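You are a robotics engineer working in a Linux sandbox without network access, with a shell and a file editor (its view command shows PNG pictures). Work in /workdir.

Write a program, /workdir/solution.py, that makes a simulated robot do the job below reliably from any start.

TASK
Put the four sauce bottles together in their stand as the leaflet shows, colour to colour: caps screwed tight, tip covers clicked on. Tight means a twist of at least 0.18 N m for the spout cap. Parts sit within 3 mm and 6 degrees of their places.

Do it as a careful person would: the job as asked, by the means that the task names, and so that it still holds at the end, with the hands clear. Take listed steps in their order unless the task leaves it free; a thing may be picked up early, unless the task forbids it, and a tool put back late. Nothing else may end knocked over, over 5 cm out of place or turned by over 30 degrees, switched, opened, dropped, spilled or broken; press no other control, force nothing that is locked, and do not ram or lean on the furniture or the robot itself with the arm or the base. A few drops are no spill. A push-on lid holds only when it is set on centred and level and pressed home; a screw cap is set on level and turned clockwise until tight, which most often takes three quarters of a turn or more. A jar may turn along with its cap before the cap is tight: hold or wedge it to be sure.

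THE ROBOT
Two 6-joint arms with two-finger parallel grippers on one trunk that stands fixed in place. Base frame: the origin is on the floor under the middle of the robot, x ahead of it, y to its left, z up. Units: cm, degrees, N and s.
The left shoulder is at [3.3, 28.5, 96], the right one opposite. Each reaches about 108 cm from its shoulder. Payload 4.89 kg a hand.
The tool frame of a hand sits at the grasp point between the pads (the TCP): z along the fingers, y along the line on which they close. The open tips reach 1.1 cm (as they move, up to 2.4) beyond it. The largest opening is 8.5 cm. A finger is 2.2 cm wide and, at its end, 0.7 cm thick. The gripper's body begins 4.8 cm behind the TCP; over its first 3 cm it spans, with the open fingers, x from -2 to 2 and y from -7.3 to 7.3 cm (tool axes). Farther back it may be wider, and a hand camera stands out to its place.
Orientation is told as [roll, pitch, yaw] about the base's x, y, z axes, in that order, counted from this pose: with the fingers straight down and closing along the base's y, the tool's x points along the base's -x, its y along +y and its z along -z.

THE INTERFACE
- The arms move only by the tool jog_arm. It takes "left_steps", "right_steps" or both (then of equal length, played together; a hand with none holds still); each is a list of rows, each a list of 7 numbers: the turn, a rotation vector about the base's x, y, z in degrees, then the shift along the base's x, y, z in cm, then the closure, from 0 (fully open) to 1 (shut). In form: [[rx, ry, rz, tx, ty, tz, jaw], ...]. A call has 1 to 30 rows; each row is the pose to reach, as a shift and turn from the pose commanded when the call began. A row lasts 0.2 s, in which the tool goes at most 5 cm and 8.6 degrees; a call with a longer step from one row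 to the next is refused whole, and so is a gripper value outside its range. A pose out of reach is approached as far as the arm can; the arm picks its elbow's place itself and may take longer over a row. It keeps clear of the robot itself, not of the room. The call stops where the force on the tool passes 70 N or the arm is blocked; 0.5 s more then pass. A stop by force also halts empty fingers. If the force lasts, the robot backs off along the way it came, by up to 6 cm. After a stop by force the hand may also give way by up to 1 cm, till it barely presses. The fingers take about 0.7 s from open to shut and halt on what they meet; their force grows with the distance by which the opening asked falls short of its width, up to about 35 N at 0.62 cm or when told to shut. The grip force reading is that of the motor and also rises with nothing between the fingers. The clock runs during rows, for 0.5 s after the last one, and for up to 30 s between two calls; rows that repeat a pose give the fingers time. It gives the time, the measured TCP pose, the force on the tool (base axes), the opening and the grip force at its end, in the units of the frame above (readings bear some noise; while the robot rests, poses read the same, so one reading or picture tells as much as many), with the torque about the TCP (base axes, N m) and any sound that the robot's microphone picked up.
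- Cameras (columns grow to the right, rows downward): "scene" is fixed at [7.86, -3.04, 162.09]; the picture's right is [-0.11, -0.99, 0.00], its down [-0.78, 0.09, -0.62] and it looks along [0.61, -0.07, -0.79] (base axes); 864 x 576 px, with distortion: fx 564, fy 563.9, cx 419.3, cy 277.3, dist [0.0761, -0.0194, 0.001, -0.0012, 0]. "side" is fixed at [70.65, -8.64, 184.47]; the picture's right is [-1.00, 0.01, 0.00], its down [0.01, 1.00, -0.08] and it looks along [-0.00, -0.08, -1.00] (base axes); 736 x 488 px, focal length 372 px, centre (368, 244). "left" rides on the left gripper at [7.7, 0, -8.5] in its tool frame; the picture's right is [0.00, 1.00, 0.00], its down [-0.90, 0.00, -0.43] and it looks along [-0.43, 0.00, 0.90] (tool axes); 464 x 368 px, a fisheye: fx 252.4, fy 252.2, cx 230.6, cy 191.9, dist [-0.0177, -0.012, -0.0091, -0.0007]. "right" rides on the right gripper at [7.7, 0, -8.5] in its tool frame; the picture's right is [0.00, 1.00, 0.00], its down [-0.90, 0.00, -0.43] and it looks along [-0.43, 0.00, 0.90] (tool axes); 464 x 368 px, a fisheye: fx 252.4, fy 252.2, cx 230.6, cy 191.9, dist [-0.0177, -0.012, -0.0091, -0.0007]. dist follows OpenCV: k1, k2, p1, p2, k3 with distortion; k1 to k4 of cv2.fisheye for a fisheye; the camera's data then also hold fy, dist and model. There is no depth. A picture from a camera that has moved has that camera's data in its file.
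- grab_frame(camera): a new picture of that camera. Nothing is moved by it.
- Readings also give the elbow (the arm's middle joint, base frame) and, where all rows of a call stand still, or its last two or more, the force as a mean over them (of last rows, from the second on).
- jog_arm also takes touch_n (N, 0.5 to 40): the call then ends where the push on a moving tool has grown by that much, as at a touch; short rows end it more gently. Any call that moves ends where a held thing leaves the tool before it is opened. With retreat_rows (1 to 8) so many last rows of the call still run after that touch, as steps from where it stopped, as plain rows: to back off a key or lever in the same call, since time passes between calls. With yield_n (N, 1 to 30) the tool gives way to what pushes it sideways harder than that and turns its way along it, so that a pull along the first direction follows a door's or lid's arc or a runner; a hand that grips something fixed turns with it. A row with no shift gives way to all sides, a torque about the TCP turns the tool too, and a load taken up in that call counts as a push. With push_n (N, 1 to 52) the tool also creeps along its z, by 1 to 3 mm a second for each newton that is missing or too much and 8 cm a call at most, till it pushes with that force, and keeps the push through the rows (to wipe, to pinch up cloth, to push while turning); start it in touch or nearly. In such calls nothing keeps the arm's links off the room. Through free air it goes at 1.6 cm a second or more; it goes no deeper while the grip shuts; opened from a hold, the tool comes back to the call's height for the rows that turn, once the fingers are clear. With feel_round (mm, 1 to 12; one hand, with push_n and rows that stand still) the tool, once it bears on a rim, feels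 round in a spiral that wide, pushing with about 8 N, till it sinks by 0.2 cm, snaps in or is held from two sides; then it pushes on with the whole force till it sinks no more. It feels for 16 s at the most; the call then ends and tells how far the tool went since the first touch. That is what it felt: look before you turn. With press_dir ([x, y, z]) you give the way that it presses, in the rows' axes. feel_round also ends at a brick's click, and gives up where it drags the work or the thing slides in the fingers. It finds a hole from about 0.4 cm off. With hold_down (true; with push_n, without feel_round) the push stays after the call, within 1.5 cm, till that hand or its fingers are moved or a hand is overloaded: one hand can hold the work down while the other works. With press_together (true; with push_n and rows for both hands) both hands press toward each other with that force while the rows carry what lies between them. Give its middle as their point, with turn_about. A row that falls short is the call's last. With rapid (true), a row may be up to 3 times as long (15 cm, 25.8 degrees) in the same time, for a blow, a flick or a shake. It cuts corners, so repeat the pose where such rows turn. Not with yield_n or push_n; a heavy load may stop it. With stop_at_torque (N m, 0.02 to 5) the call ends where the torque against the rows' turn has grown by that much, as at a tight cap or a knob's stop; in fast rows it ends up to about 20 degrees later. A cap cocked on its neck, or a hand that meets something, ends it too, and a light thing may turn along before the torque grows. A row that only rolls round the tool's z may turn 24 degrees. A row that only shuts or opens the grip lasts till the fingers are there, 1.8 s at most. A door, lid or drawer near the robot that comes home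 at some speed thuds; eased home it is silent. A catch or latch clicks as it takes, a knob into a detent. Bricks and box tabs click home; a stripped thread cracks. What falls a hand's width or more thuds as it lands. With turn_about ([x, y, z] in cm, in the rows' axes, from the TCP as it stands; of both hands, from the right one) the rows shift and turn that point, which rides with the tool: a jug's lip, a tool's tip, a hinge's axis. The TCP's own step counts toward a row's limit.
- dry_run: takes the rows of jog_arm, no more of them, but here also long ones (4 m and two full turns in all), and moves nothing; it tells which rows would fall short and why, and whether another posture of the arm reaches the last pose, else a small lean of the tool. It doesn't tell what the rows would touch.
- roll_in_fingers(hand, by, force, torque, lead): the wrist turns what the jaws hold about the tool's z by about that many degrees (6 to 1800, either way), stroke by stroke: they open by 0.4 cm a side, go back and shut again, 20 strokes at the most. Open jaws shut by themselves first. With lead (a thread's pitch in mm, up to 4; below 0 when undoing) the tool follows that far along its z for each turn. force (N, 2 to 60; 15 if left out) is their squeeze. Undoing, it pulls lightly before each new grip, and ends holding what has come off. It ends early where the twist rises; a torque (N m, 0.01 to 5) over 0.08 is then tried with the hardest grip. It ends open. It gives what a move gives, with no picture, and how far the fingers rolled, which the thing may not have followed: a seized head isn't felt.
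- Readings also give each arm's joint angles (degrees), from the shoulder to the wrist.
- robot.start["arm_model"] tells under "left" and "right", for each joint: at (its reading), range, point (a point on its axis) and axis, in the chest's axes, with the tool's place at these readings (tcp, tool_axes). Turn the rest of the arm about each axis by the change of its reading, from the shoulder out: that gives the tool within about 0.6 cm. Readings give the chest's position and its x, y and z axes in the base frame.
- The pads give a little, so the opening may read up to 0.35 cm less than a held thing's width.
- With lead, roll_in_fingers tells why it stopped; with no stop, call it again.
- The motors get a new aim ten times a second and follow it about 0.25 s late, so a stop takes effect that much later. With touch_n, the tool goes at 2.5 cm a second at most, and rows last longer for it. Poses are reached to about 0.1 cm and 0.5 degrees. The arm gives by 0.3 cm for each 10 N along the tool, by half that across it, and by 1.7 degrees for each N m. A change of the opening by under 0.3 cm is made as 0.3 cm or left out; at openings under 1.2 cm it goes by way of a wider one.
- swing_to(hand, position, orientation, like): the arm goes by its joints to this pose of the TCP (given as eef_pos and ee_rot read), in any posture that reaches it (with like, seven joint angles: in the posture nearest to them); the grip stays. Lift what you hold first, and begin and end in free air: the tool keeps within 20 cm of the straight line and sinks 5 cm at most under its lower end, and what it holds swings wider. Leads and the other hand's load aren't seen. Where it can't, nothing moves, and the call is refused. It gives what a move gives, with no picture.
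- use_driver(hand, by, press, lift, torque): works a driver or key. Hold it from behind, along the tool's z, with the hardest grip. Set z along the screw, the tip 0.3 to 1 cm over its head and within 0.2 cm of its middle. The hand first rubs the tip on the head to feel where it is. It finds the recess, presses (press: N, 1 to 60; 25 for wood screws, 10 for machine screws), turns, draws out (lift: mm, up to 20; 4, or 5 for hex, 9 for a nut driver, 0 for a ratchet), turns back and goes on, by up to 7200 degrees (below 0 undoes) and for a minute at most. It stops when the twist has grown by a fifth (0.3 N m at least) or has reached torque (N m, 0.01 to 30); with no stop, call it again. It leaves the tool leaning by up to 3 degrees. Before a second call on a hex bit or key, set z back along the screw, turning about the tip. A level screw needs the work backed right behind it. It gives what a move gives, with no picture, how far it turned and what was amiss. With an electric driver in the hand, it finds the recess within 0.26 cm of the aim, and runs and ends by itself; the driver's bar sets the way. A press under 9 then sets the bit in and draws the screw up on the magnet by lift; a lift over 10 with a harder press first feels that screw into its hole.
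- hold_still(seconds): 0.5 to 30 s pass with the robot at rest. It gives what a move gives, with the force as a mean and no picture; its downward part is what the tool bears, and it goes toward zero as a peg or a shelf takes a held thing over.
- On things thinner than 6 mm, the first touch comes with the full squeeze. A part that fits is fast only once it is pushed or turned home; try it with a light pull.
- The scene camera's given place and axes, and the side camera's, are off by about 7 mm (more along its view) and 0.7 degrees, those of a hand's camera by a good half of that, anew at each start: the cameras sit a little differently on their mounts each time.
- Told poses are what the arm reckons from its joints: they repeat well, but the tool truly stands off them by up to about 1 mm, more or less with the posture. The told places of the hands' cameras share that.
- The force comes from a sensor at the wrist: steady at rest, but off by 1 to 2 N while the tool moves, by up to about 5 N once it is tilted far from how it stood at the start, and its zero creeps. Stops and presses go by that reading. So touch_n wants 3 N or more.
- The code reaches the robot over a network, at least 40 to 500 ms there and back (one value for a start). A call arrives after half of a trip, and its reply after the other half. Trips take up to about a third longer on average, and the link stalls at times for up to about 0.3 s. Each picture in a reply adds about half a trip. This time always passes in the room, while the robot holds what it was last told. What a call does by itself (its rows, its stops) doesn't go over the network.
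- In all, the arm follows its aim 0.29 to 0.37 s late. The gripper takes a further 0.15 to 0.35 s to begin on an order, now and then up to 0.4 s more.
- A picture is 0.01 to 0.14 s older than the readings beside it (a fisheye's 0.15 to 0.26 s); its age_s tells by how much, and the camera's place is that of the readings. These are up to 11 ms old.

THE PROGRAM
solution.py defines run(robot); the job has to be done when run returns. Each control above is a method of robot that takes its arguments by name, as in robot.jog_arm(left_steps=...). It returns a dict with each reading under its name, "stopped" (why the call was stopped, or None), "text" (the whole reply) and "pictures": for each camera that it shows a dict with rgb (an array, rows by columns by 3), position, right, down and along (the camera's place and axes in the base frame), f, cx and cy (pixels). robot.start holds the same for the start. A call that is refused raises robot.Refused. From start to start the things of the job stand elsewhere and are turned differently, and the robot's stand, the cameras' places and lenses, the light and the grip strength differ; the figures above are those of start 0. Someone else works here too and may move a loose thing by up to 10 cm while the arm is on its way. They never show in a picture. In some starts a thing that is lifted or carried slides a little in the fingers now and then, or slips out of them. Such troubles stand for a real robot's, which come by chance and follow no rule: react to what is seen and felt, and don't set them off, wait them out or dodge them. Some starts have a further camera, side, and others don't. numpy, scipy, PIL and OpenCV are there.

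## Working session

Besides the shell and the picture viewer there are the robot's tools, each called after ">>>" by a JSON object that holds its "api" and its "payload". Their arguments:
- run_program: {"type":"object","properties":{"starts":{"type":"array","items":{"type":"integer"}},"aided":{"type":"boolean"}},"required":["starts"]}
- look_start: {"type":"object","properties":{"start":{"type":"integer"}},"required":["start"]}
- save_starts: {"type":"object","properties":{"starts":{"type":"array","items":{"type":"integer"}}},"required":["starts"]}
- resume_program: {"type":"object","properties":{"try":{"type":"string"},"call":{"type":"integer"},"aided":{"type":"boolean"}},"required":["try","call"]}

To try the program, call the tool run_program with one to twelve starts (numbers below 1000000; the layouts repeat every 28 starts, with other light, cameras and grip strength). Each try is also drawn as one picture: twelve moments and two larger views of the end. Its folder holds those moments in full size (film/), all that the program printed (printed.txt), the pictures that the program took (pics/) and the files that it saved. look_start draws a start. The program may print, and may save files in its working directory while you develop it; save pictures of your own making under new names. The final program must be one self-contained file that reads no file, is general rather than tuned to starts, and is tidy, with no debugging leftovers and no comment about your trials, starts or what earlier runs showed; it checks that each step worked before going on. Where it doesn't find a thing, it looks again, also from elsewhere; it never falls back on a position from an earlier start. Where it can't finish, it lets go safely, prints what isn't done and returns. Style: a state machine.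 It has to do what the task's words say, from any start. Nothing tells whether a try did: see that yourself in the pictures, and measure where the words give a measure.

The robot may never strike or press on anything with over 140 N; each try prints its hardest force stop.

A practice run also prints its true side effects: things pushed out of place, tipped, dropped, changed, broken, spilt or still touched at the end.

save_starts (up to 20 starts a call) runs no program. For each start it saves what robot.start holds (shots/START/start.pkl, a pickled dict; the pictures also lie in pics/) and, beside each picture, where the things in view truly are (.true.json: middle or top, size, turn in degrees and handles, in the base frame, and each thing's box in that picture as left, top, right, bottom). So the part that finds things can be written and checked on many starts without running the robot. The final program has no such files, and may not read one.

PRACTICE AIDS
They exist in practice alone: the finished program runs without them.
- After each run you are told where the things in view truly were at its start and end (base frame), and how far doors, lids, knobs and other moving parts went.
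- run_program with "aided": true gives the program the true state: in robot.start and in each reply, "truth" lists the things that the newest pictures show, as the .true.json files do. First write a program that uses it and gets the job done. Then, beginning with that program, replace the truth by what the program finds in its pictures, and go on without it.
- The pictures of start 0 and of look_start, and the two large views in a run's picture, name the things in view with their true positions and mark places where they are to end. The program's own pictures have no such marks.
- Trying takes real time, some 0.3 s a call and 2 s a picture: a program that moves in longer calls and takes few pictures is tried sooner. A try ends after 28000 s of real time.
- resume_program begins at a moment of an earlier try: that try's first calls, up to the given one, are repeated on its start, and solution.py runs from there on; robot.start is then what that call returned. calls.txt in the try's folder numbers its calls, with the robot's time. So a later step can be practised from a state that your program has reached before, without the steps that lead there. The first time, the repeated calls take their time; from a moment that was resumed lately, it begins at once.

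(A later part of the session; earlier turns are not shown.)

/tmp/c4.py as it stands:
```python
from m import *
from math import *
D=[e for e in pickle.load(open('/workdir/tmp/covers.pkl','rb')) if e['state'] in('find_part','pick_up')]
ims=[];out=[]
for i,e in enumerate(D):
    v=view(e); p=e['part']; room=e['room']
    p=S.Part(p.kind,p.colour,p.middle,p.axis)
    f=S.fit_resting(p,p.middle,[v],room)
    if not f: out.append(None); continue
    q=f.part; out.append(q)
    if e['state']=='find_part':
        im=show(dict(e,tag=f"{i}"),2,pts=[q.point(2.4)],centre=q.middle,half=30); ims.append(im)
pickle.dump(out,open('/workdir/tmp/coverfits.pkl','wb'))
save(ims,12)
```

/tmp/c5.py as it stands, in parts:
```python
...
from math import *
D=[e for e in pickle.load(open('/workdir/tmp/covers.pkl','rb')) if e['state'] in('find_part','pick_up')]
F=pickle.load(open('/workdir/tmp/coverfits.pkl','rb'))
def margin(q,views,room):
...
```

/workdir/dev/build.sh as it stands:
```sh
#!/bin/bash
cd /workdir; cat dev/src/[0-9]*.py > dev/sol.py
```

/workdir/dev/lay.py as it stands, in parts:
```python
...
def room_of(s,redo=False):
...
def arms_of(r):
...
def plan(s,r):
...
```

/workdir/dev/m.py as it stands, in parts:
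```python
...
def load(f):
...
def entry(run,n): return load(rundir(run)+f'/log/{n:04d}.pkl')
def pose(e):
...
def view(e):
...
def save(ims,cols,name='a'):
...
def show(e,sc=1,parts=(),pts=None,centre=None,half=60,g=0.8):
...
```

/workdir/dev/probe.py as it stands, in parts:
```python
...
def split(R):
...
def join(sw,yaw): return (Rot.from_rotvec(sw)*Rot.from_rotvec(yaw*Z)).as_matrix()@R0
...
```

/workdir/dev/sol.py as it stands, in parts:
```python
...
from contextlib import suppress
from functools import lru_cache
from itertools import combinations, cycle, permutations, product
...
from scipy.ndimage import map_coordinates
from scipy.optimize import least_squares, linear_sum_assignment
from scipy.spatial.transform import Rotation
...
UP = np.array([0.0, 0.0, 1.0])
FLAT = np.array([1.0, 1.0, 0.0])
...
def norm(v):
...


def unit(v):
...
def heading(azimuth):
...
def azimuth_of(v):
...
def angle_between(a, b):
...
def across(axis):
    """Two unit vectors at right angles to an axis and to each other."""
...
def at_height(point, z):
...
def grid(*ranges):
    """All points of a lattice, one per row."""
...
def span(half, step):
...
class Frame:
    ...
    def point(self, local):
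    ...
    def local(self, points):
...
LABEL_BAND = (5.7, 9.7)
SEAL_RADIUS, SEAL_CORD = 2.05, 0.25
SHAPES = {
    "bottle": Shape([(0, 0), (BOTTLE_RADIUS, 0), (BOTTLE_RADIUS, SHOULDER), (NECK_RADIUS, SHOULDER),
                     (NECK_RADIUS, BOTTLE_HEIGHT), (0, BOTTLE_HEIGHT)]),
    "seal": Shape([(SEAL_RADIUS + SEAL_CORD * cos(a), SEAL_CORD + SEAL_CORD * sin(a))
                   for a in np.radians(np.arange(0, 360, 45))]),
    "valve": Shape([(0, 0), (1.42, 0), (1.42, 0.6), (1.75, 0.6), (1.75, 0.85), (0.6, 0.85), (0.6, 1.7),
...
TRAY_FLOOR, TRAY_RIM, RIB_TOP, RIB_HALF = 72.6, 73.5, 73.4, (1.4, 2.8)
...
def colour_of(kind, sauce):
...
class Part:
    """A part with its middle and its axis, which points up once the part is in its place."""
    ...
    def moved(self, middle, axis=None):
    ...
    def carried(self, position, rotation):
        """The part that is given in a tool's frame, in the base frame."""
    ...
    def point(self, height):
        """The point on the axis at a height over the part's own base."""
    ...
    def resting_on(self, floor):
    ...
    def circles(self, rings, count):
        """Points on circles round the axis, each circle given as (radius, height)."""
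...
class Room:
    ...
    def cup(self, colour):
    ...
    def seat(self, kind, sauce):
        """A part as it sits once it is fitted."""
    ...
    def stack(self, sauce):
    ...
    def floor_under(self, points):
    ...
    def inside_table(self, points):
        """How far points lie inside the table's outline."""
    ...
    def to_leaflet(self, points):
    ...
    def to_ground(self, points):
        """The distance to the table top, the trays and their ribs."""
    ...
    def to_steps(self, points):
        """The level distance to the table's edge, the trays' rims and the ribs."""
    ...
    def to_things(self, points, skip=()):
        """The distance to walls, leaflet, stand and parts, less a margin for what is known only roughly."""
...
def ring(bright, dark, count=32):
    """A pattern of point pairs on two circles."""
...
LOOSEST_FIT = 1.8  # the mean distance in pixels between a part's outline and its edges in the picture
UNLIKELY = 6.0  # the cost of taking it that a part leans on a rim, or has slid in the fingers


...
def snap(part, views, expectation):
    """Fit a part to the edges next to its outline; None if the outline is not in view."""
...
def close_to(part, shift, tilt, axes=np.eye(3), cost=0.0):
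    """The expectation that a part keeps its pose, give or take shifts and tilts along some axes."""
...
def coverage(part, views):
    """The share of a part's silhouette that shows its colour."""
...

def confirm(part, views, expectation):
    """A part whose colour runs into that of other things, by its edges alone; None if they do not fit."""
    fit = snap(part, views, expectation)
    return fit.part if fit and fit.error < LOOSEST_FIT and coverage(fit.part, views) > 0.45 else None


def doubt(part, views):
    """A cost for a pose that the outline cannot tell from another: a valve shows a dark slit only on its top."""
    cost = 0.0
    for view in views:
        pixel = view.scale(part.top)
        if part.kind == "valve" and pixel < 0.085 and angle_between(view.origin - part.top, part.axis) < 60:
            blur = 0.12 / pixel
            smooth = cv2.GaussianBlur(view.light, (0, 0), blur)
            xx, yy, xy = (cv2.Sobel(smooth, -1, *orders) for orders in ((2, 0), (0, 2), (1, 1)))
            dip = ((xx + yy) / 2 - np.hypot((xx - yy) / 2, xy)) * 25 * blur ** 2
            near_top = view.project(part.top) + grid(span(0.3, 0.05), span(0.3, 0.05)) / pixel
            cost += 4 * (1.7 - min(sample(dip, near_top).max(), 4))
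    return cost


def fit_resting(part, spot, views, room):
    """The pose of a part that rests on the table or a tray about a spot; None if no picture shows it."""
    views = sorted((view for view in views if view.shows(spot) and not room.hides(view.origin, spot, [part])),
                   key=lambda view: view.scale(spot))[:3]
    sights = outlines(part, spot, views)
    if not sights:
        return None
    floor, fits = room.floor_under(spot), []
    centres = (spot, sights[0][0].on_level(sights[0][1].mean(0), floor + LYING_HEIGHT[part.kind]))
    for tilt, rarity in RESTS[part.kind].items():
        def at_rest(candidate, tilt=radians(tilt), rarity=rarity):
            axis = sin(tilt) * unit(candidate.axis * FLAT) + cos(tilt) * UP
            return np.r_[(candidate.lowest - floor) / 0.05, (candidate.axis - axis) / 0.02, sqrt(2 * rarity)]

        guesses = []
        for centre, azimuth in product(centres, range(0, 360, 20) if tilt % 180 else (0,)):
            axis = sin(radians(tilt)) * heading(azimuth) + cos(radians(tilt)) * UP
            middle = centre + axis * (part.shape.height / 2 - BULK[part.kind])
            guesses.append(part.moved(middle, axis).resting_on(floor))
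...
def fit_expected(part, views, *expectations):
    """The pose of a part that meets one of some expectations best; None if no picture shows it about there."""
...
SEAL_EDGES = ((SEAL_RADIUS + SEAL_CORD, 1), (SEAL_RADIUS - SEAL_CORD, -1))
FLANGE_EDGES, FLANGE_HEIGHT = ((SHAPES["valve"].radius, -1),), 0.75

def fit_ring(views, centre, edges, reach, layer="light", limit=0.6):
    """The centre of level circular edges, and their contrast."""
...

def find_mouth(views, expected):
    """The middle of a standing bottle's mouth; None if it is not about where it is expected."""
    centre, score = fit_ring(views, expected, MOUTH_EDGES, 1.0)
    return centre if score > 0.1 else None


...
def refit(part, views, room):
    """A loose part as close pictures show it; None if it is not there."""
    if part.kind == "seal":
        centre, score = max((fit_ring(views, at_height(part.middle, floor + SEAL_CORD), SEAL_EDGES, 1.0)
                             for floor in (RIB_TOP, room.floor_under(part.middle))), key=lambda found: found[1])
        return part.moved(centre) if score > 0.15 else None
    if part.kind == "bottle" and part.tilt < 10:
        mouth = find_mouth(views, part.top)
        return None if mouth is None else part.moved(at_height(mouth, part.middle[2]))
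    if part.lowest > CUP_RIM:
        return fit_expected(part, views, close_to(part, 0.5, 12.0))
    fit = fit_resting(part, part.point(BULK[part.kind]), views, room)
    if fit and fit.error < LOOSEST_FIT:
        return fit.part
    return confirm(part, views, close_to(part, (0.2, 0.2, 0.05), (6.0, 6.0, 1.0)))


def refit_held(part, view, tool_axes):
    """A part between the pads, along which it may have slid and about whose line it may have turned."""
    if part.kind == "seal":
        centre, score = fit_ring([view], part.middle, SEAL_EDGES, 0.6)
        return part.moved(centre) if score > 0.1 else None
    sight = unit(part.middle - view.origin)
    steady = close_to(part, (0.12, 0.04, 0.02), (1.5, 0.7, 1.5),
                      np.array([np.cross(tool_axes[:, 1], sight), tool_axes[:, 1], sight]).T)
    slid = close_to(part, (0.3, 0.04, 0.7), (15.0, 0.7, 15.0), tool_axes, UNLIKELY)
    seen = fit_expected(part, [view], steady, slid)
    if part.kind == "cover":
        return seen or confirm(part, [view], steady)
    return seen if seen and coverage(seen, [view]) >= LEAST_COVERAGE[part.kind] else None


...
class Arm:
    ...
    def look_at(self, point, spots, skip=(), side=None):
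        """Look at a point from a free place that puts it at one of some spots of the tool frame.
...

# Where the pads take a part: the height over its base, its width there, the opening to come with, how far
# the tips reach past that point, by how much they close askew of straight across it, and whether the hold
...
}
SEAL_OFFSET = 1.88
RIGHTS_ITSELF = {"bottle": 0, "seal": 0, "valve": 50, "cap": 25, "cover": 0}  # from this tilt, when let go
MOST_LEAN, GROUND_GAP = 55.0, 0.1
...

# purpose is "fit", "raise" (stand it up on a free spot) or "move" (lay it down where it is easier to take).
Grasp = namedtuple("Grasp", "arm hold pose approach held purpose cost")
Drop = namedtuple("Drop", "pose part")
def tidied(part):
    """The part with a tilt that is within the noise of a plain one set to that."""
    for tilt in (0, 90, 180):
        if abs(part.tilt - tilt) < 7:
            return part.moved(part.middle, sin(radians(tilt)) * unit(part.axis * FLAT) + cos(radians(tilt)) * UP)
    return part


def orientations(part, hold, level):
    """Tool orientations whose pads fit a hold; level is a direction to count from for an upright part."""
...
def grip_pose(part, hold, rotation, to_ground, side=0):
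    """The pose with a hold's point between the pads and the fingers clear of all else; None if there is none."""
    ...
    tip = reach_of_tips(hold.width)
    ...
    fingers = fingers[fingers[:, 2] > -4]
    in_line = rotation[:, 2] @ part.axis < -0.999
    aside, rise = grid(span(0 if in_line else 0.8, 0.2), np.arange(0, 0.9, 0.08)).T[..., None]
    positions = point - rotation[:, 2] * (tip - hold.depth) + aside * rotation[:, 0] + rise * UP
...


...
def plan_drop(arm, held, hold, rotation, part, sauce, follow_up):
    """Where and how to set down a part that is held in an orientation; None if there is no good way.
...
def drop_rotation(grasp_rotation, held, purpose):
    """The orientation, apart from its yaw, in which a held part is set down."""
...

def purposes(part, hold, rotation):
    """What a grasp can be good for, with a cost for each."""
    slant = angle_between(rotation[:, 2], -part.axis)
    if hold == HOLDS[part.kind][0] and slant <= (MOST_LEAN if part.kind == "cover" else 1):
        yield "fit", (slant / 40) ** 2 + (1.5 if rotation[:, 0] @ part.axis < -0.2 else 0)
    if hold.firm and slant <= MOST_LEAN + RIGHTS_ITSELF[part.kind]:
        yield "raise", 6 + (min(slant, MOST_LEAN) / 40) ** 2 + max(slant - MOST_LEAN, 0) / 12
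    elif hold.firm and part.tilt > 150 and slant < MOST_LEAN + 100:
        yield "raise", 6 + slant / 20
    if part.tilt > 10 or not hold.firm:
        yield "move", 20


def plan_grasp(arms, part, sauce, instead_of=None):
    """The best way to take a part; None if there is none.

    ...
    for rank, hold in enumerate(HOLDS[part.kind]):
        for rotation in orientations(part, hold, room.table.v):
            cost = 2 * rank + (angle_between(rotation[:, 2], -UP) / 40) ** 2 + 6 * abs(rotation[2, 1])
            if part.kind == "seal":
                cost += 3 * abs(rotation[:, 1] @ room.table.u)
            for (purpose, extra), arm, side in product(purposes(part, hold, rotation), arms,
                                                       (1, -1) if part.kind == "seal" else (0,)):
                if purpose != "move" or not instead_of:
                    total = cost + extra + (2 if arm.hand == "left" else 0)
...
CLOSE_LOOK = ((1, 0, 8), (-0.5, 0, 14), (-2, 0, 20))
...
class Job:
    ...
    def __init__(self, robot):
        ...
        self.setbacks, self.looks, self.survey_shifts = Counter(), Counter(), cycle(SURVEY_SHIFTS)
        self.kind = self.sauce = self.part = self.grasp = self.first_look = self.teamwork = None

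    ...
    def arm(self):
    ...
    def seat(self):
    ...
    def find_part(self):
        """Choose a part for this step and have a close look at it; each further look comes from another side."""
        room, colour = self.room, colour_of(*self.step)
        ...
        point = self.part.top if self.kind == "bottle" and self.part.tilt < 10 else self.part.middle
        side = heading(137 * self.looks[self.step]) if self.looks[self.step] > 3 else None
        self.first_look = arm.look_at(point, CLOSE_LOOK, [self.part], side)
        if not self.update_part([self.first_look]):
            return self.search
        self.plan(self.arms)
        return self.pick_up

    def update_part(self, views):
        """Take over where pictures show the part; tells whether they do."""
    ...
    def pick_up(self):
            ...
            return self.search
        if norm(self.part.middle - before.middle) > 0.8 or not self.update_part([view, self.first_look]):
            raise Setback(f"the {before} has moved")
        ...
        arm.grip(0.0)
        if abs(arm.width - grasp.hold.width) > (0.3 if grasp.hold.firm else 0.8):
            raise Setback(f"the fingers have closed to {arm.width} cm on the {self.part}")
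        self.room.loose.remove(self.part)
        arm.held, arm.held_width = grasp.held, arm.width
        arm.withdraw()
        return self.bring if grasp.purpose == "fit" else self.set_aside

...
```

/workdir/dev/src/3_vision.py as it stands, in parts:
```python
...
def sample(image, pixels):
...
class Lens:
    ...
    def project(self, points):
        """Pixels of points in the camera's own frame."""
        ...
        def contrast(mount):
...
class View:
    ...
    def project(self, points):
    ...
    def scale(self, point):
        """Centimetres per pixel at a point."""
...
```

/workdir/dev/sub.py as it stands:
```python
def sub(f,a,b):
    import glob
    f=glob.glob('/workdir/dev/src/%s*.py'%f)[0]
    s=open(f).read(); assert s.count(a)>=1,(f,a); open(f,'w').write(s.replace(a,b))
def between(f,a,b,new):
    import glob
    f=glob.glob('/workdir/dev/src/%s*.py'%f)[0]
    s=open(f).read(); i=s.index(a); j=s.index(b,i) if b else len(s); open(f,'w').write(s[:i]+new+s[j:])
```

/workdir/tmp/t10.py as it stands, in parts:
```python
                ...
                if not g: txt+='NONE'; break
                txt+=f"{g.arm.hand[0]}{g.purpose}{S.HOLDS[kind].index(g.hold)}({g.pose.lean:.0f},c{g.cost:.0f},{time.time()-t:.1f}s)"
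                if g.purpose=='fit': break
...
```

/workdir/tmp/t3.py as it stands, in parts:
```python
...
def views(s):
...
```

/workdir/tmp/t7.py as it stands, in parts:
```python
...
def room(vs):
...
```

```bash
cd /workdir/dev; ./py /tmp/c4.py; ./py /tmp/c5.py | cut -c1-120 | sed -n '1,4p;10,17p;22p'; cat > /tmp/c13.py <<'E'
from m import *
A=pickle.load(open('/workdir/tmp/covers.pkl','rb'))
D=[e for e in A if e['state'] in('find_part','pick_up')]
F=pickle.load(open('/workdir/tmp/coverfits.pkl','rb'))
def hollow(v,end,axis,rb=0.46,rd=0.24):
    plane=np.array([*S.across(axis),axis])
    pairs=end+(S.ring(rb,rd,24)+S.grid(S.span(.15,.05),S.span(.15,.05),[0])[:,None,None])@plane
    return np.min([S.contrast([v],s) for s in np.split(pairs,6,axis=2)],0).max()
R=[]
for i,e in enumerate(D):
    if e['state']=='find_part': q=F[i]
    if not q: continue
    v=view(e); p=S.fit_expected(q,[v],S.close_to(q,(.3,.3,.1),3.)) 
    if not p: continue
    a=S.angle_between(v.origin-p.middle,p.axis)
    if abs(a-90)>25: R.append((a>90,round(min(a,180-a)),round(hollow(v,p.top if a<90 else p.point(0),p.axis),2),round(hollow(v,p.top if a<90 else p.point(0),p.axis,.42,.22),2),p.colour,i))
prev=None
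for e in A:
    if e['state']=='bring' and prev=='pick_up':
        v=view(e); p=e['held'].carried(*pose(e)); a=S.angle_between(v.origin-p.middle,p.axis)
        if a<60: R.append((e['n']==849 and e['run'][-2:]=='64',round(a),round(hollow(v,p.top,p.axis),2),round(hollow(v,p.top,p.axis,.42,.22),2),p.colour,e['run'][-2:]+'h%d'%e['n']))
    prev=e['state']
f=lambda R:' '.join('%d:%.2f/%.2f%s%s'%(r[1],r[2],r[3],r[4][0],r[5]) for r in R)
print('hole',f([r for r in R if r[0]])); print('closed',f(sorted([r for r in R if not r[0]],key=lambda r:-r[2])[:12]),len(R))
E
./py /tmp/c13.py
```

```text
[[105.   -0.3   0.6   6.8  81.8]
 [ 83.    0.2   0.1   3.1 135. ]
 [109.    1.2   0.    1.7  80. ]
 [ 17.    1.2   0.3   2.1 117. ]
 [ 97.    2.9   1.9   1.5 112.7]] [80.    4.24  2.33  1.07 79.52]
[[106.    0.5   0.1   5.2 154.6  -3.3  -2.2  16.7]
 [156.    0.1  -0.    4.5  77.9   1.4   0.9  10.8]
 [ 62.   -0.8  -1.    8.   26.3   1.7   2.1  10.4]
 [ 58.   -0.7  -0.5   6.2  27.3   1.8   1.9   8.4]
 [ 18.    0.6   0.6   5.8  23.9   2.8   2.2   7.7]
 [ 11.    0.1   0.3   6.   24.4   3.7   1.2   8.1]
 [  7.   -0.6  -0.5   3.7  26.8   3.7   3.2   8.7]
 [110.    2.4   0.7   2.3  68.9   5.    1.6   5.3]] [81.    0.06 -0.04  3.68 27.32  8.15  4.61  6.22]
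hole 20:0.81/0.74y13 2:0.56/0.42y14 63:0.12/0.10y17 58:0.33/0.30y56 65:0.19/0.19y60 57:0.23/0.20b71 64:0.38/0.36b72 45:0.47/0.38g83 63:0.28/0.30b88 61:0.25/0.23g98 60:0.33/0.34g104 26:0.03/-0.00g106 56:0.35/0.31b118 44:0.65/0.59y122 63:0.39/0.40r126 64:0.17/0.15b134 64:0.28/0.28b138 64:0.21/0.15b148 64:0.32/0.25y154 21:0.54/0.39y64h849
closed 23:0.21/0.10b108 60:0.20/0.15b53 24:0.20/0.09r114 24:0.16/0.03r44 23:0.14/0.07y16 18:0.14/0.05r34 24:0.14/0.08g116 26:0.13/0.01b74 27:0.12/0.02b26 22:0.12/0.07y112 34:0.12/0.04b132 23:0.11/-0.01y40 108
```

```bash
cd /workdir/dev; cat > /tmp/e3.py <<'E'
from sub import *
between('5_','def confirm(','def fit_resting','''def confirm(part, views, expectation):
    """A part whose colour is washed out or runs into that of others, by its edges alone; None if they do not fit."""
    fit = snap(part, views, expectation)
    return fit.part if fit and fit.error < LOOSEST_FIT else None


def slit_depth(valve, view):
    """How clearly a picture shows a dark spot on the top of a valve."""
    pixel = view.scale(valve.top)
    smooth = cv2.GaussianBlur(view.light, (0, 0), 0.12 / pixel)
    xx, yy, xy = (cv2.Sobel(smooth, -1, *orders) for orders in ((2, 0), (0, 2), (1, 1)))
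    dip = ((xx + yy) / 2 - np.hypot((xx - yy) / 2, xy)) * (0.6 / pixel) ** 2
    return sample(dip, view.project(valve.top) + grid(span(0.3, 0.05), span(0.3, 0.05)) / pixel).max()


def shows_bore(view, end, axis):
    """Whether a picture shows a dark hole, with a brighter rim all round, in one end of a cover."""
    rims = ring(0.42, 0.22, 24) + grid(span(0.15, 0.05), span(0.15, 0.05), [0])[:, None, None]
    sectors = np.split(end + rims @ np.array([*across(axis), axis]), 6, axis=2)
    return np.min([contrast([view], sector) for sector in sectors], 0).max() > 0.24


def doubt(part, views):
    """A cost for a pose that the outline cannot tell from another, by the marks on the part's ends."""
    cost = 0.0
    for view in views:
        slant = angle_between(view.origin - part.middle, part.axis)
        if view.scale(part.top) > 0.085:
            continue
        if part.kind == "valve" and slant < 60:
            cost += 4 * (1.7 - min(slit_depth(part, view), 4))
        elif part.kind == "cover" and slant < 50:
            cost += UNLIKELY * shows_bore(view, part.top, part.axis)
        elif part.kind == "cover" and slant > 115:
            cost -= UNLIKELY * shows_bore(view, part.point(0), part.axis)
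    return cost


''')
sub('5_','''    return confirm(part, views, close_to(part, (0.2, 0.2, 0.05), (6.0, 6.0, 1.0)))
''','''    seen = confirm(part, views, close_to(part, (0.2, 0.2, 0.05), (6.0, 6.0, 1.0)))
    return seen if seen and coverage(seen, views) > 0.45 else None
''')
sub('5_','''        return seen or confirm(part, [view], steady)
''','''        seen = seen or confirm(part, [view], steady)
        return seen.moved(seen.middle, -seen.axis) if seen and doubt(seen, [view]) > 0 else seen
''')
sub('5_','((SHAPES["valve"].radius, -1),), 0.75','((SHAPES["valve"].radius, -1),), 0.82')
sub('5_','''def find_mouth(''','''def fit_seal(views, poses, bounds):
    """The seal whose edges show best among poses(changes), with changes within some bounds; and its contrast."""
    pattern = np.concatenate([ring(radius + side * 0.15, radius - side * 0.15, 24) for radius, side in SEAL_EDGES], 1)

    def cost(changes):
        middles, axes = poses(changes.T)
        first = unit(np.cross(axes, [1, 0, 0]))
        planes = np.stack([first, np.cross(axes, first), axes], 1)
        return -contrast(views, middles[:, None, None] + pattern @ planes[:, None], limit=0.6)

    best = differential_evolution(cost, bounds, seed=0, popsize=25, maxiter=120, tol=0.002, recombination=0.9,
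                                  strategy="randtobest1bin", polish=False, vectorized=True, updating="deferred")
    middles, axes = poses(best.x[None])
    return Part("seal", "black", middles[0], axes[0]), -best.fun


def refit_seal(seal, views, room):
    """A loose seal, which lies flat on its rib or on the ground, or leans on something; None if it is not there."""
    floor = room.floor_under(seal.middle)
    sight = views[0].origin - seal.middle

    def poses(changes):
        axes = unit(np.c_[changes[:, 3:], np.ones(len(changes))])
        rise = floor + SEAL_CORD + SEAL_RADIUS * norm(axes * FLAT) + changes[:, 2] - seal.middle[2]
        return seal.middle + changes[:, :3] * FLAT + np.outer(rise, sight / sight[2]), axes

    free, best = fit_seal(views, poses, [(-1, 1), (-1, 1), (0, 1.6), (-1, 1), (-1, 1)])
    centre, score = max((fit_ring(views, at_height(free.middle, z + SEAL_CORD), SEAL_EDGES, 0.8)
                         for z in (RIB_TOP, floor)), key=lambda found: found[1])
    if free.tilt > LEAST_TILT:
        return free if best > 0.2 else None
    return seal.moved(centre, UP) if score > 0.15 else None


def find_mouth(''')
between('5_','        centre, score = max((fit_ring(views, at_height(part.middle','    if part.kind == "bottle" and part.tilt < 10','''        return refit_seal(part, views, room)
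''')
sub('5_','UNLIKELY = 6.0  # the cost of taking it that a part leans on a rim, or has slid in the fingers','UNLIKELY = 6.0  # the cost of taking it that a part leans on a rim, or has slid in the fingers\nLEAST_TILT = 7.0  # the least tilt that can be told from noise')
sub('7_','abs(part.tilt - tilt) < 7','abs(part.tilt - tilt) < LEAST_TILT')
sub('1_','import least_squares','import differential_evolution, least_squares')
E
./py /tmp/e3.py; ./build.sh; cat > /tmp/c14.py <<'E'
from m import *
import time
orig=S.fit_seal
def spy(*a):
    r=orig(*a); spy.last=r; return r
S.fit_seal=spy
ims=[];T=[]
for d in sorted(glob.glob('/workdir/runs/037*')+glob.glob('/workdir/runs/042*')):
    for f in sorted(glob.glob(d+'/log/0[0-2]*.pkl')):
        e=load(f)
        if e['kind']=='seal' and e['state'] in('find_part','pick_up'):
            v=view(e); p=e['part']; p=S.Part('seal','black',p.middle); t=time.time()
            vs=[v] if e['state']=='find_part' else [v,v0]; v0=v
            q=S.refit_seal(p,vs,e['room']); fr,sc=spy.last; T.append((len(vs),fr.tilt,fr.middle[2],sc,time.time()-t))
            if fr.tilt>6 or abs(fr.middle[2]-73.65)>0.4 or not q:
                print(d[-2:],e['n'],len(vs),fr.middle,'tilt %.0f az %.0f sc %.2f'%(fr.tilt,S.azimuth_of(fr.axis),sc),q and q.middle[2].round(2))
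                ims.append(show(dict(e,tag=d[-2:]+' %d'%e['n']),2,[fr],centre=fr.middle,half=48))
T=np.array(T); print(len(T),np.median(T[T[:,0]==1],0),np.median(T[T[:,0]==2],0),T[:,3].min()); save(ims[:28],7)
E
./py /tmp/c14.py
```

```text
29 97 1 [50.94 15.94 73.2 ] tilt 6 az -91 sc 0.51 73.65
29 119 1 [45.19 30.22 73.22] tilt 6 az -158 sc 0.50 73.65
29 143 1 [43.78 22.5  73.15] tilt 6 az -143 sc 0.48 73.65
29 145 2 [43.73 22.3  73.58] tilt 8 az -61 sc 0.46 73.58
29 164 1 [51.54 23.84 73.21] tilt 10 az -157 sc 0.49 73.21
31 98 1 [38.07 16.13 73.27] tilt 6 az -148 sc 0.53 73.65
31 142 1 [44.46  9.76 73.24] tilt 4 az -154 sc 0.54 73.65
31 144 2 [44.43  9.64 73.55] tilt 6 az -56 sc 0.49 73.65
31 165 1 [43.74  1.87 73.49] tilt 7 az -81 sc 0.50 73.65
38 91 1 [45.23  8.93 73.25] tilt 3 az -84 sc 0.52 73.65
38 111 1 [50.9  -5.26 73.34] tilt 14 az -96 sc 0.53 73.34
38 155 1 [51.64  2.49 73.21] tilt 10 az -97 sc 0.53 73.21
42 103 1 [45.11 16.04 73.48] tilt 6 az -179 sc 0.54 73.65
42 122 1 [50.93  1.89 73.13] tilt 6 az -107 sc 0.50 73.65
42 141 1 [43.84  8.33 73.13] tilt 5 az -138 sc 0.50 73.65
42 164 1 [51.67  9.72 73.07] tilt 4 az -131 sc 0.53 73.65
56 111 1 [36.72  8.34 73.25] tilt 9 az -132 sc 0.48 73.25
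56 133 1 [44.46  9.69 73.39] tilt 7 az -173 sc 0.51 73.65
56 168 1 [45.68  1.33 73.74] tilt 13 az 28 sc 0.52 73.74
56 175 1 [45.74  1.49 73.47] tilt 13 az 38 sc 0.52 73.47
56 179 1 [45.66  1.4  73.57] tilt 11 az 31 sc 0.52 73.57
56 189 1 [45.83  1.51 73.43] tilt 14 az 35 sc 0.49 73.43
56 194 1 [45.82  1.36 73.37] tilt 10 az 17 sc 0.46 73.37
56 199 1 [45.85  1.43 73.45] tilt 16 az 54 sc 0.51 73.45
56 204 2 [45.86  1.38 73.37] tilt 14 az 31 sc 0.51 73.37
58 132 1 [50.91 15.78 73.23] tilt 5 az -107 sc 0.51 73.65
58 175 1 [43.76 22.32 73.24] tilt 10 az -172 sc 0.45 73.24
58 177 2 [43.77 22.17 73.65] tilt 6 az -64 sc 0.44 73.65
60 92 1 [38.12 15.99 73.25] tilt 7 az -156 sc 0.52 73.25
60 132 1 [44.53  9.65 73.16] tilt 8 az -146 sc 0.51 73.16
61 96 1 [48.79 12.47 73.13] tilt 6 az -111 sc 0.53 73.65
61 115 1 [47.34  4.71 73.23] tilt 5 az -91 sc 0.50 73.65
61 135 1 [55.13  6.04 73.22] tilt 9 az -95 sc 0.53 73.22
61 154 1 [54.45 -1.65 73.11] tilt 7 az -129 sc 0.51 73.65
62 99 1 [48.84 12.4  73.28] tilt 11 az -93 sc 0.54 73.28
62 119 1 [54.51 -1.68 73.24] tilt 7 az -98 sc 0.52 73.24
62 139 1 [47.44  4.67 73.2 ] tilt 7 az -94 sc 0.52 73.2
62 163 1 [55.22  6.08 73.22] tilt 10 az -98 sc 0.54 73.22
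63 88 1 [41.76 19.6  73.26] tilt 6 az -153 sc 0.53 73.65
63 110 1 [40.32 11.85 73.18] tilt 5 az -140 sc 0.50 73.65
63 132 1 [48.11 13.26 73.23] tilt 7 az -158 sc 0.53 73.65
63 153 1 [47.43  5.36 73.27] tilt 7 az -114 sc 0.51 73.65
64 95 1 [41.73 19.59 73.36] tilt 7 az -163 sc 0.54 73.65
64 97 2 [41.67 19.52 73.59] tilt 8 az 178 sc 0.52 73.59
64 119 2 [40.32 11.7  73.59] tilt 7 az -52 sc 0.47 73.59
64 137 1 [48.14 13.3  73.16] tilt 8 az -140 sc 0.51 73.16
64 158 1 [47.47  5.41 73.25] tilt 6 az -117 sc 0.49 73.65
65 119 1 [51.05  8.96 73.16] tilt 5 az -112 sc 0.51 73.65
65 139 1 [45.34 23.24 73.19] tilt 6 az -147 sc 0.53 73.65
65 141 2 [45.21 23.11 73.63] tilt 6 az 170 sc 0.50 73.65
65 179 1 [51.69 16.84 73.27] tilt 7 az -155 sc 0.52 73.65
104 [ 1.    6.41 73.25  0.51  0.07] [ 2.    2.04 73.56  0.49  0.12] 0.43728082444932725
```

View /workdir/tmp/a.png

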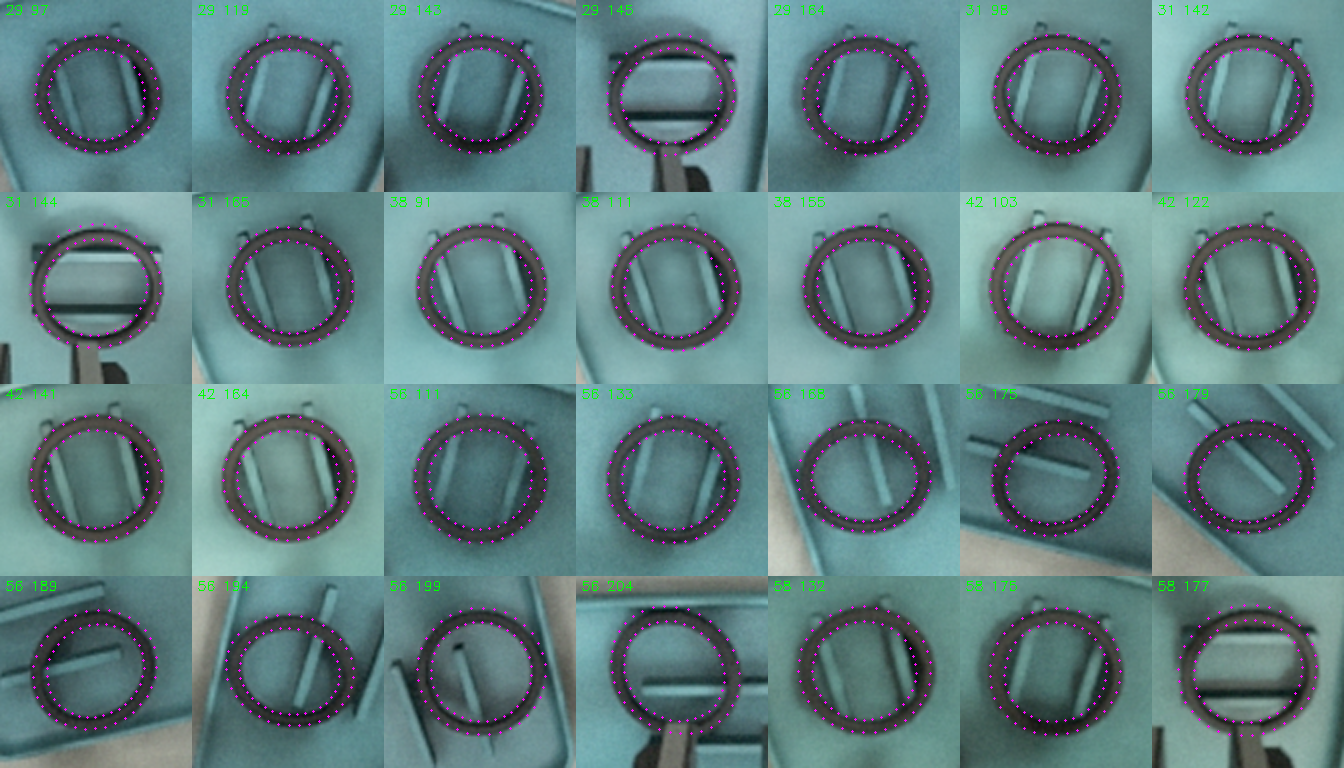

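```bash
cd /workdir/dev; cat > /tmp/e4.py <<'E'
from sub import *
between('5_','def fit_seal(','def find_mouth(','''def cord_contrast(views, middles, axes):
    """For many poses of a seal: how much darker its cord is than what lies on either side of it."""
    first = unit(np.cross(axes, [1, 0, 0]))
    outward = ring(1, 1, 32)[0] @ np.stack([first, np.cross(axes, first), axes], 1)
    cord, total = middles[:, None] + (SEAL_RADIUS - 0.04) * outward, 0
    for view, side in product(views, (1, -1)):
        aside = side * unit(np.cross(np.cross(axes[:, None], outward), cord - view.origin))
        pairs = np.stack([cord + aside * (SEAL_CORD + gap) for gap in (0.11, -0.11)], 1)
        total = total + contrast([view], pairs, limit=0.6)
    return total / (2 * len(views))


def fit_seal(views, poses, reaches):
    """The seal that shows best among poses(changes), for changes within some reaches; and its contrast."""
    best = differential_evolution(lambda changes: -cord_contrast(views, *poses(changes.T)),
                                  np.outer(reaches, (-1, 1)), seed=0, popsize=40, tol=0.002, recombination=0.9,
                                  strategy="randtobest1bin", polish=False, vectorized=True, updating="deferred")
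    middles, axes = poses(best.x[None])
    return Part("seal", "black", middles[0], axes[0]), -best.fun


def refit_seal(seal, views, room):
    """A loose seal, which lies flat on its ribs or on the ground, or leans on something; None if it is not there."""
    sight = views[0].origin - seal.middle

    def poses(changes, floor):
        middles, axes = seal.middle + changes[:, :3] * FLAT, unit(changes[:, [2, 3, 3]] * FLAT + UP)
        floor = floor or room.floor_under(middles + SEAL_RADIUS * unit(axes * FLAT))
        rise = floor + SEAL_CORD + SEAL_RADIUS * norm(axes * FLAT) - seal.middle[2]
        return middles + np.outer(rise, sight / sight[2]), axes

    found = []
    for floor, slope, trust in ((RIB_TOP, 0, 1), (room.floor_under(seal.middle), 0, 1), (None, 1.2, 0.93)):
        part, score = fit_seal(views, partial(poses, floor=floor), (1, 1, slope, slope))
        found.append((score * trust, part))
    score, part = max(found, key=lambda entry: entry[0])
    return part if score > 0.2 else None


''')
sub('1_','import lru_cache','import lru_cache, partial')
E
./py /tmp/e4.py; ./build.sh; cat > /tmp/c14.py <<'E'
from m import *
import time
orig=S.fit_seal; L=[]
def spy(*a):
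    r=orig(*a); L.append(r); return r
S.fit_seal=spy
T=[]
for d in sorted(glob.glob('/workdir/runs/037*')+glob.glob('/workdir/runs/042*')):
    for f in sorted(glob.glob(d+'/log/0[0-2]*.pkl')):
        e=load(f)
        if e['kind']=='seal' and e['state'] in('find_part','pick_up'):
            v=view(e); p=e['part']; p=S.Part('seal','black',p.middle); t=time.time()
            vs=[v] if e['state']=='find_part' else [v,v0]; v0=v; L.clear()
            q=S.refit_seal(p,vs,e['room']); sc=np.array([x[1] for x in L]); T.append((len(vs),sc[0],*(sc[1:]/sc[0]),time.time()-t))
            if sc[1:].max()>sc[0]*0.985 or not q:
                print(d[-2:],e['n'],len(vs),q.middle,'tilt %.0f az %.0f'%(q.tilt,S.azimuth_of(q.axis)),sc,'%.0f'%L[2][0].tilt)
T=np.array(T); print(len(T),np.median(T[T[:,0]==1],0),np.median(T[T[:,0]==2],0))
E
./py /tmp/c14.py
```

```text
29 97 1 [50.79 15.89 73.65] tilt 0 az 0 [0.46 0.35 0.47] 14
29 143 1 [43.68 22.32 73.65] tilt 0 az 0 [0.44 0.3  0.44] 15
29 164 1 [51.47 23.71 73.65] tilt 0 az 0 [0.44 0.29 0.45] 15
31 98 1 [38.01 15.99 73.65] tilt 0 az 0 [0.48 0.3  0.5 ] 48
31 120 1 [36.58  8.22 73.65] tilt 0 az 0 [0.44 0.28 0.45] 49
31 142 1 [44.38  9.61 73.65] tilt 0 az 0 [0.49 0.31 0.48] 14
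31 165 1 [43.66  1.87 73.65] tilt 0 az 0 [0.45 0.32 0.47] 49
38 91 1 [45.09  8.87 73.65] tilt 0 az 0 [0.48 0.34 0.48] 43
38 111 1 [50.77 -5.25 73.65] tilt 0 az 0 [0.49 0.35 0.48] 16
38 133 1 [43.69  1.11 73.65] tilt 0 az 0 [0.46 0.33 0.46] 42
38 155 1 [51.48  2.49 73.65] tilt 0 az 0 [0.5  0.34 0.5 ] 13
42 103 1 [45.1  15.96 73.65] tilt 0 az 0 [0.49 0.33 0.51] 44
42 141 1 [43.69  8.22 73.65] tilt 0 az 0 [0.46 0.33 0.46] 15
42 164 1 [51.48  9.6  73.65] tilt 0 az 0 [0.49 0.36 0.5 ] 15
56 89 1 [37.89 15.68 74.21] tilt 41 az -118 [0.47 0.29 0.51] 41
56 111 1 [36.5   7.91 74.2 ] tilt 41 az -115 [0.42 0.26 0.46] 41
56 133 1 [44.43  9.63 73.65] tilt 0 az 0 [0.45 0.28 0.48] 40
56 153 1 [43.74  1.84 73.65] tilt 0 az 0 [0.44 0.3  0.46] 42
56 168 1 [45.89  1.51 72.85] tilt 0 az 0 [0.36 0.43 0.46] 8
56 175 1 [45.78  1.44 73.26] tilt 12 az 56 [0.44 0.42 0.49] 12
56 179 1 [45.81  1.46 73.16] tilt 9 az 61 [0.39 0.43 0.47] 9
56 184 1 [45.81  1.28 73.65] tilt 0 az 0 [0.43 0.41 0.45] 15
56 189 1 [45.79  1.48 73.42] tilt 16 az 52 [0.43 0.37 0.47] 16
56 194 1 [45.87  1.55 72.85] tilt 0 az 0 [0.33 0.4  0.43] 9
56 199 1 [46.11  1.62 74.07] tilt 36 az 42 [0.39 0.28 0.49] 36
56 204 2 [45.83  1.39 73.45] tilt 17 az 10 [0.36 0.3  0.48] 17
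58 132 1 [50.79 15.75 73.65] tilt 0 az 0 [0.45 0.35 0.44] 14
58 175 1 [43.71 22.2  73.65] tilt 0 az 0 [0.41 0.28 0.41] 13
60 92 1 [38.07 15.86 73.65] tilt 0 az 0 [0.48 0.29 0.48] 50
61 135 1 [54.97  6.02 73.65] tilt 0 az 0 [0.49 0.35 0.48] 13
62 99 1 [48.71 12.39 73.65] tilt 0 az 0 [0.47 0.35 0.5 ] 15
62 119 1 [54.36 -1.74 73.65] tilt 0 az 0 [0.46 0.33 0.46] 13
62 139 1 [47.28  4.62 73.65] tilt 0 az 0 [0.46 0.33 0.47] 13
62 163 1 [55.07  6.03 73.65] tilt 0 az 0 [0.49 0.36 0.5 ] 14
63 88 1 [41.67 19.46 73.65] tilt 0 az 0 [0.48 0.31 0.49] 42
63 110 1 [40.24 11.7  73.65] tilt 0 az 0 [0.47 0.3  0.47] 46
63 132 1 [48.03 13.12 73.65] tilt 0 az 0 [0.48 0.3  0.49] 42
63 153 1 [47.31  5.33 73.65] tilt 0 az 0 [0.47 0.33 0.48] 44
64 95 1 [41.53 19.22 74.15] tilt 40 az -117 [0.48 0.31 0.53] 40
64 117 1 [40.27 11.74 73.65] tilt 0 az 0 [0.46 0.3  0.48] 40
64 137 1 [48.05 13.14 73.65] tilt 0 az 0 [0.47 0.31 0.49] 42
64 158 1 [47.35  5.34 73.65] tilt 0 az 0 [0.45 0.32 0.46] 42
64 167 1 [47.4   5.37 73.65] tilt 0 az 0 [0.44 0.31 0.43] 52
65 119 1 [50.91  8.9  73.65] tilt 0 az 0 [0.47 0.34 0.48] 17
65 139 1 [45.26 23.09 73.65] tilt 0 az 0 [0.47 0.33 0.49] 43
65 158 1 [43.82 15.32 73.65] tilt 0 az 0 [0.45 0.29 0.47] 46
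65 179 1 [51.61 16.72 73.65] tilt 0 az 0 [0.47 0.31 0.49] 42
104 [1.   0.46 0.7  1.01 0.16] [2.   0.46 0.6  0.91 0.29]
```

```bash
cd /workdir/dev; cat > /tmp/e5.py <<'E'
from sub import *
between('5_','def fit_seal(','def find_mouth(','''def fit_seal(views, families):
    """The seal that shows best among some families of poses; None if none shows well.

    Each family is a function from changes to middles and axes, the changes' reaches, and the trust in it.
    """
    seal, best = None, 0.2
    for poses, reaches, trust in families:
        found = differential_evolution(lambda changes: -trust * cord_contrast(views, *poses(changes.T)),
                                       np.outer(reaches, (-1, 1)), seed=0, popsize=40, tol=0.002, recombination=0.9,
                                       strategy="randtobest1bin", polish=False, vectorized=True, updating="deferred")
        if -found.fun > best:
            middles, axes = poses(found.x[None])
            seal, best = Part("seal", "black", middles[0], axes[0]), -found.fun
    return seal


def refit_seal(seal, views, room):
    """A loose seal, flat on its ribs or on the ground; it takes two pictures to tell that it leans on something."""
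    sight = views[0].origin - seal.middle

    def poses(changes, floor=None):
        middles, axes = seal.middle + changes[:, :3] * FLAT, unit(changes[:, [2, 3, 3]] * FLAT + UP)
        floor = floor or room.floor_under(middles + SEAL_RADIUS * unit(axes * FLAT))
        rise = floor + SEAL_CORD + SEAL_RADIUS * norm(axes * FLAT) - seal.middle[2]
        return middles + np.outer(rise, sight / sight[2]), axes

    flat = [(partial(poses, floor=floor), (1, 1, 0, 0), 1.0) for floor in (RIB_TOP, room.floor_under(seal.middle))]
    return fit_seal(views, flat + [(poses, (1, 1, 1.2, 1.2), 0.93)] * (len(views) > 1))


def refit_held_seal(seal, view, tool_axes):
    """A seal that is held by its cord, as it was taken or else turned about that point."""
    lever = tool_axes[:, 1] * SEAL_OFFSET * np.sign((seal.middle - view.origin) @ tool_axes[:, 1])

    def poses(changes):
        turns = Rotation.from_rotvec(changes[:, 3:] @ tool_axes.T[:2], degrees=True)
        return seal.middle - lever + turns.apply(lever) + changes[:, :3] @ tool_axes.T, turns.apply(seal.axis)

    return fit_seal([view], [(poses, (0.6, 0.3, 0, 0, 0), 1.0), (poses, (0.8, 0.04, 0.7, 25, 25), 0.88)])


''')
between('5_','        centre, score = fit_ring([view], part.middle, SEAL_EDGES, 0.6)','    sight = unit(part.middle - view.origin)','''        return refit_held_seal(part, view, tool_axes)
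''')
sub('7_','SEAL_OFFSET = 1.88\n','')
sub('2_','SEAL_RADIUS, SEAL_CORD = 2.05, 0.25','SEAL_RADIUS, SEAL_CORD, SEAL_OFFSET = 2.05, 0.25, 1.88  # the last: from its middle to that of a grip on its cord')
E
./py /tmp/e5.py; ./build.sh; cat > /tmp/c15.py <<'E'
from m import *
import time
orig=S.differential_evolution; L=[]
def spy(*a,**k):
    r=orig(*a,**k); L.append(r); return r
S.differential_evolution=spy
T=[]
for d in sorted(glob.glob('/workdir/runs/037*')+glob.glob('/workdir/runs/042*')):
    for f in sorted(glob.glob(d+'/log/0[0-2]*.pkl')):
        e=load(f)
        if e['kind']=='seal' and e['state']=='bring':
            v=view(e); P=pose(e); p=e['held'].carried(*P); L.clear()
            q=S.refit_held(p,v,P.rotation); c,s=S.fit_ring([v],p.middle,S.SEAL_EDGES,.6)
            T.append([-L[0].fun,L[1].fun/.88/L[0].fun,*((q.middle-c)@P.rotation)[:2],*L[1].x])
T=np.array(T); print(len(T)); print(np.percentile(T,[0,10,50,90,100],axis=0))
E
./py /tmp/c15.py
```

```text
43
[[ 0.52  0.99 -0.04 -0.04  0.01 -0.04 -0.53 -5.76 -8.47]
 [ 0.54  1.   -0.02 -0.03  0.03 -0.04 -0.38 -4.35 -3.61]
 [ 0.58  1.01  0.04 -0.    0.13 -0.   -0.04 -0.81 -0.38]
 [ 0.6   1.04  0.09  0.03  0.26  0.03  0.18  3.46  2.82]
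 [ 0.6   1.08  0.11  0.04  0.37  0.04  0.23  6.55  7.61]]
```

```bash
cd /workdir/dev; cat > /tmp/e6.py <<'E'
from sub import *
between('7_','# Where the pads take a part','RIGHTS_ITSELF =','''# A way to take a part: the most that it is good for, the height of the pads over the part's base, the width
# there, the opening to come with, how far the tips reach past that point, and by how much they close askew of
# straight across. With holds that stop short of the point, the fingers feel their way further down.
# The uses are "fit", "raise" (stand it up on a free spot) and "move" (lay it down where it is easier to take).
Hold = namedtuple("Hold", "use height width opening depth skew", defaults=[0])
HOLDS = {kind: [Hold(*hold) for hold in holds] for kind, holds in {
    "bottle": [("fit", 12.4, 3.4, 5.5, 0.7), ("raise", 9.3, 5.0, 7.4, 1.2), ("raise", 9.3, 5.0, 6.2, 1.2),
               ("move", 6.0, 5.0, 6.6, 0.9), ("move", 2.5, 5.0, 6.6, 0.9)],
    "seal": [("fit", 0.25, 0.75, 1.6, 0.25), ("fit", 0.25, 0.75, 1.8, -0.1), ("move", 0.25, 4.4, 5.6, -0.1)],
    "valve": [("fit", 1.55, 1.2, 3.0, 0.42), ("raise", 0.72, 3.5, 4.8, 0.5)],
    "cap": [("fit", 1.5, 4.5, 5.7, 0.9), ("move", 1.1, 4.8, 6.2, 0.9, 26), ("move", 4.1, 2.2, 3.6, 0.6),
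            ("move", 4.1, 2.2, 3.8, 0.6, 40)],
    "cover": [("fit", 0.95, 1.32, 2.7, 0.58), ("move", 0.9, 1.8, 3.0, 0.5, 90), ("move", 0.9, 1.9, 3.2, 0.5, 25),
              ("move", 0.9, 2.1, 3.3, 0.5, 55), ("move", 0.9, 1.8, 2.8, -0.3, 90), ("move", 0.9, 1.3, 2.4, -0.3)],
}.items()}
''')
sub('7_','''# purpose is "fit", "raise" (stand it up on a free spot) or "move" (lay it down where it is easier to take).
''','')
sub('7_','rotation[:, 2] @ part.axis < -0.999\n','rotation[:, 2] @ part.axis < -0.997\n')
between('7_','def purposes(','def plan_grasp','''def purposes(part, hold, rotation):
    """What a grasp can be used for, with a cost for each."""
    slant, firm = angle_between(rotation[:, 2], -part.axis), hold.use != "move"
    if hold.use == "fit" and slant <= {"cover": MOST_LEAN, "seal": 4}.get(part.kind, 1):
        yield "fit", (slant / 40) ** 2 + (1.5 if rotation[:, 0] @ part.axis < -0.2 else 0)
    if firm and slant <= MOST_LEAN + RIGHTS_ITSELF[part.kind]:
        yield "raise", 6 + (min(slant, MOST_LEAN) / 40) ** 2 + max(slant - MOST_LEAN, 0) / 12
    elif firm and part.tilt > 150 and slant < MOST_LEAN + 100:
        yield "raise", 6 + slant / 20
    if part.tilt > 10 or not firm:
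        yield "move", 20


''')
sub('7_','''            for (purpose, extra), arm, side in product(purposes(part, hold, rotation), arms,
                                                       (1, -1) if part.kind == "seal" else (0,)):
''','''            for (purpose, extra), arm, side in product(purposes(part, hold, rotation), arms, sides):
''')
sub('7_','''        for rotation in orientations(part, hold, room.table.v):
''','''        sides = (1, -1) if part.kind == "seal" and hold.use == "fit" else (0,)
        for rotation in orientations(part, hold, room.table.v):
''')
sub('8_','(0.3 if grasp.hold.firm else 0.8)','(0.8 if grasp.hold.use == "move" else 0.3)')
sub('8_','''        arm.held, arm.held_width = grasp.held, arm.width
''','''        off_plan = (grasp.pose.position - arm.pose.position) @ arm.pose.rotation * [1, 0, 1]
        arm.held, arm.held_width = grasp.held.moved(grasp.held.middle + off_plan), arm.width
''')
sub('8_','self.first_look = self.teamwork','self.close_looks = self.teamwork')
between('8_','        side = heading(137','        self.plan(self.arms)','''        side = heading(137 * self.looks[self.step])
        sides = (side, -side) if self.setbacks[self.step] or self.looks[self.step] > 3 else (None,)
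        self.close_looks = [arm.look_at(point, CLOSE_LOOK, [self.part], side) for side in sides]
        if not self.update_part(self.close_looks):
            return self.search
''')
sub('8_','[view, self.first_look]','[view, *self.close_looks]')
sub('8_','have a close look at it; each further look comes from another side.','have a close look at it; after trouble, from two new sides.')
E
./py /tmp/e6.py; ./build.sh; cat > drops.py <<'E'
"drops.py kind n: plan chains for parts dropped at random places"
from lay import *
kind=sys.argv[1]; N=int(sys.argv[2]); rng=np.random.default_rng(int(sys.argv[3]) if len(sys.argv)>3 else 0)
C=Counter()
for i in range(N):
    s=28+rng.integers(28); r=pickle.loads(pickle.dumps(room_of(s)[0])); r.failed_grasps=[]; arms=arms_of(r)
    for k in S.SEATS:
        if k==kind: break
        r.loose=[p for p in r.loose if p.kind!=k]
        for x in r.order: r.fitted[k,x]=r.seat(k,x)
    sauce=r.order[rng.integers(4)]; P=[p for p in r.loose if p.kind==kind and p.colour==S.colour_of(kind,sauce)]
    if not P: continue
    p0=P[rng.integers(len(P))]; r.loose.remove(p0)
    tilt=rng.choice({'bottle':[90],'seal':[0],'valve':[143,143,180,0],'cap':[90,121],'cover':[90]}[kind])
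    while True:
        t=rng.random(); c=p0.middle*(1-t)+r.cup(sauce)*t+rng.normal(0,4,3)
        p=p0.moved(c,np.sin(np.radians(tilt))*S.heading(rng.random()*360)+np.cos(np.radians(tilt))*S.UP); p=p.resting_on(r.floor_under(c)); b=p.circles([(a,h) for a,h in p.shape.outline]+([(2.5,h) for h in range(1,11)] if kind=='bottle' else []),24).reshape(-1,3)
        if r.to_things(b).min()>0 and r.to_ground(b).min()>-0.05 and r.inside_table(b).min()>0: break
    txt=''; first=p; t0=time.time()
    for n in range(5):
        r.loose.append(p); g=S.plan_grasp(arms,p,sauce)
        if not g: txt+=' NONE'; break
        txt+=f" {g.purpose}{S.HOLDS[kind].index(g.hold)}"
        if g.purpose=='fit': break
        r.loose.remove(p); p=S.plan_drop(g.arm,g.held,g.hold,S.drop_rotation(g.pose.rotation,g.held,g.purpose),p,sauce,g.purpose=='move').part
        if p.tilt>1:
            txt+='>%d'%(round(p.tilt/10)*10)
            if kind=='valve': p=p.moved(p.middle,np.sin(np.radians(143))*S.unit(p.axis*S.FLAT)+np.cos(np.radians(143))*S.UP).resting_on(r.floor_under(p.middle))
    C[str(tilt)+txt]+=1
    if not g or g.purpose!='fit' or time.time()-t0>20: print(s,tilt,txt,r.stand.local(first.middle),'%.0f'%(S.azimuth_of(first.axis)-r.stand.yaw),'things %.1f leaflet %.1f steps %.1f'%(r.to_things(first.middle[None],[first,p])[0],r.to_leaflet(first.middle),r.to_steps(first.middle)),'%.0fs'%(time.time()-t0),flush=True)
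print(kind,dict(C))
E
(for k in seal bottle; do timeout 270 ./py drops.py $k 30; done > /tmp/o1 2>&1 &  for k in valve; do timeout 540 ./py drops.py $k 40; done > /tmp/o2 2>&1; wait); cat /tmp/o1 /tmp/o2
```

```text
seal {'0 fit1': 29, '0 raise1 fit1': 1}
bottle {'90 raise1 fit0': 9, '90 raise0 fit0': 15, '90 move0>90 raise0 fit0': 2, '90 move1>90 raise1 fit0': 1, '90 move0>90 raise1 fit0': 1, '90 move3>90 raise0 fit0': 1, '90 move1>90 raise0 fit0': 1}
valve {'143 raise1 fit0': 10, '180 raise1>90 raise1 fit0': 12, '143 move1>140 raise1 fit0': 5, '0 fit0': 12, '180 raise1>80 raise1 fit0': 1}
```

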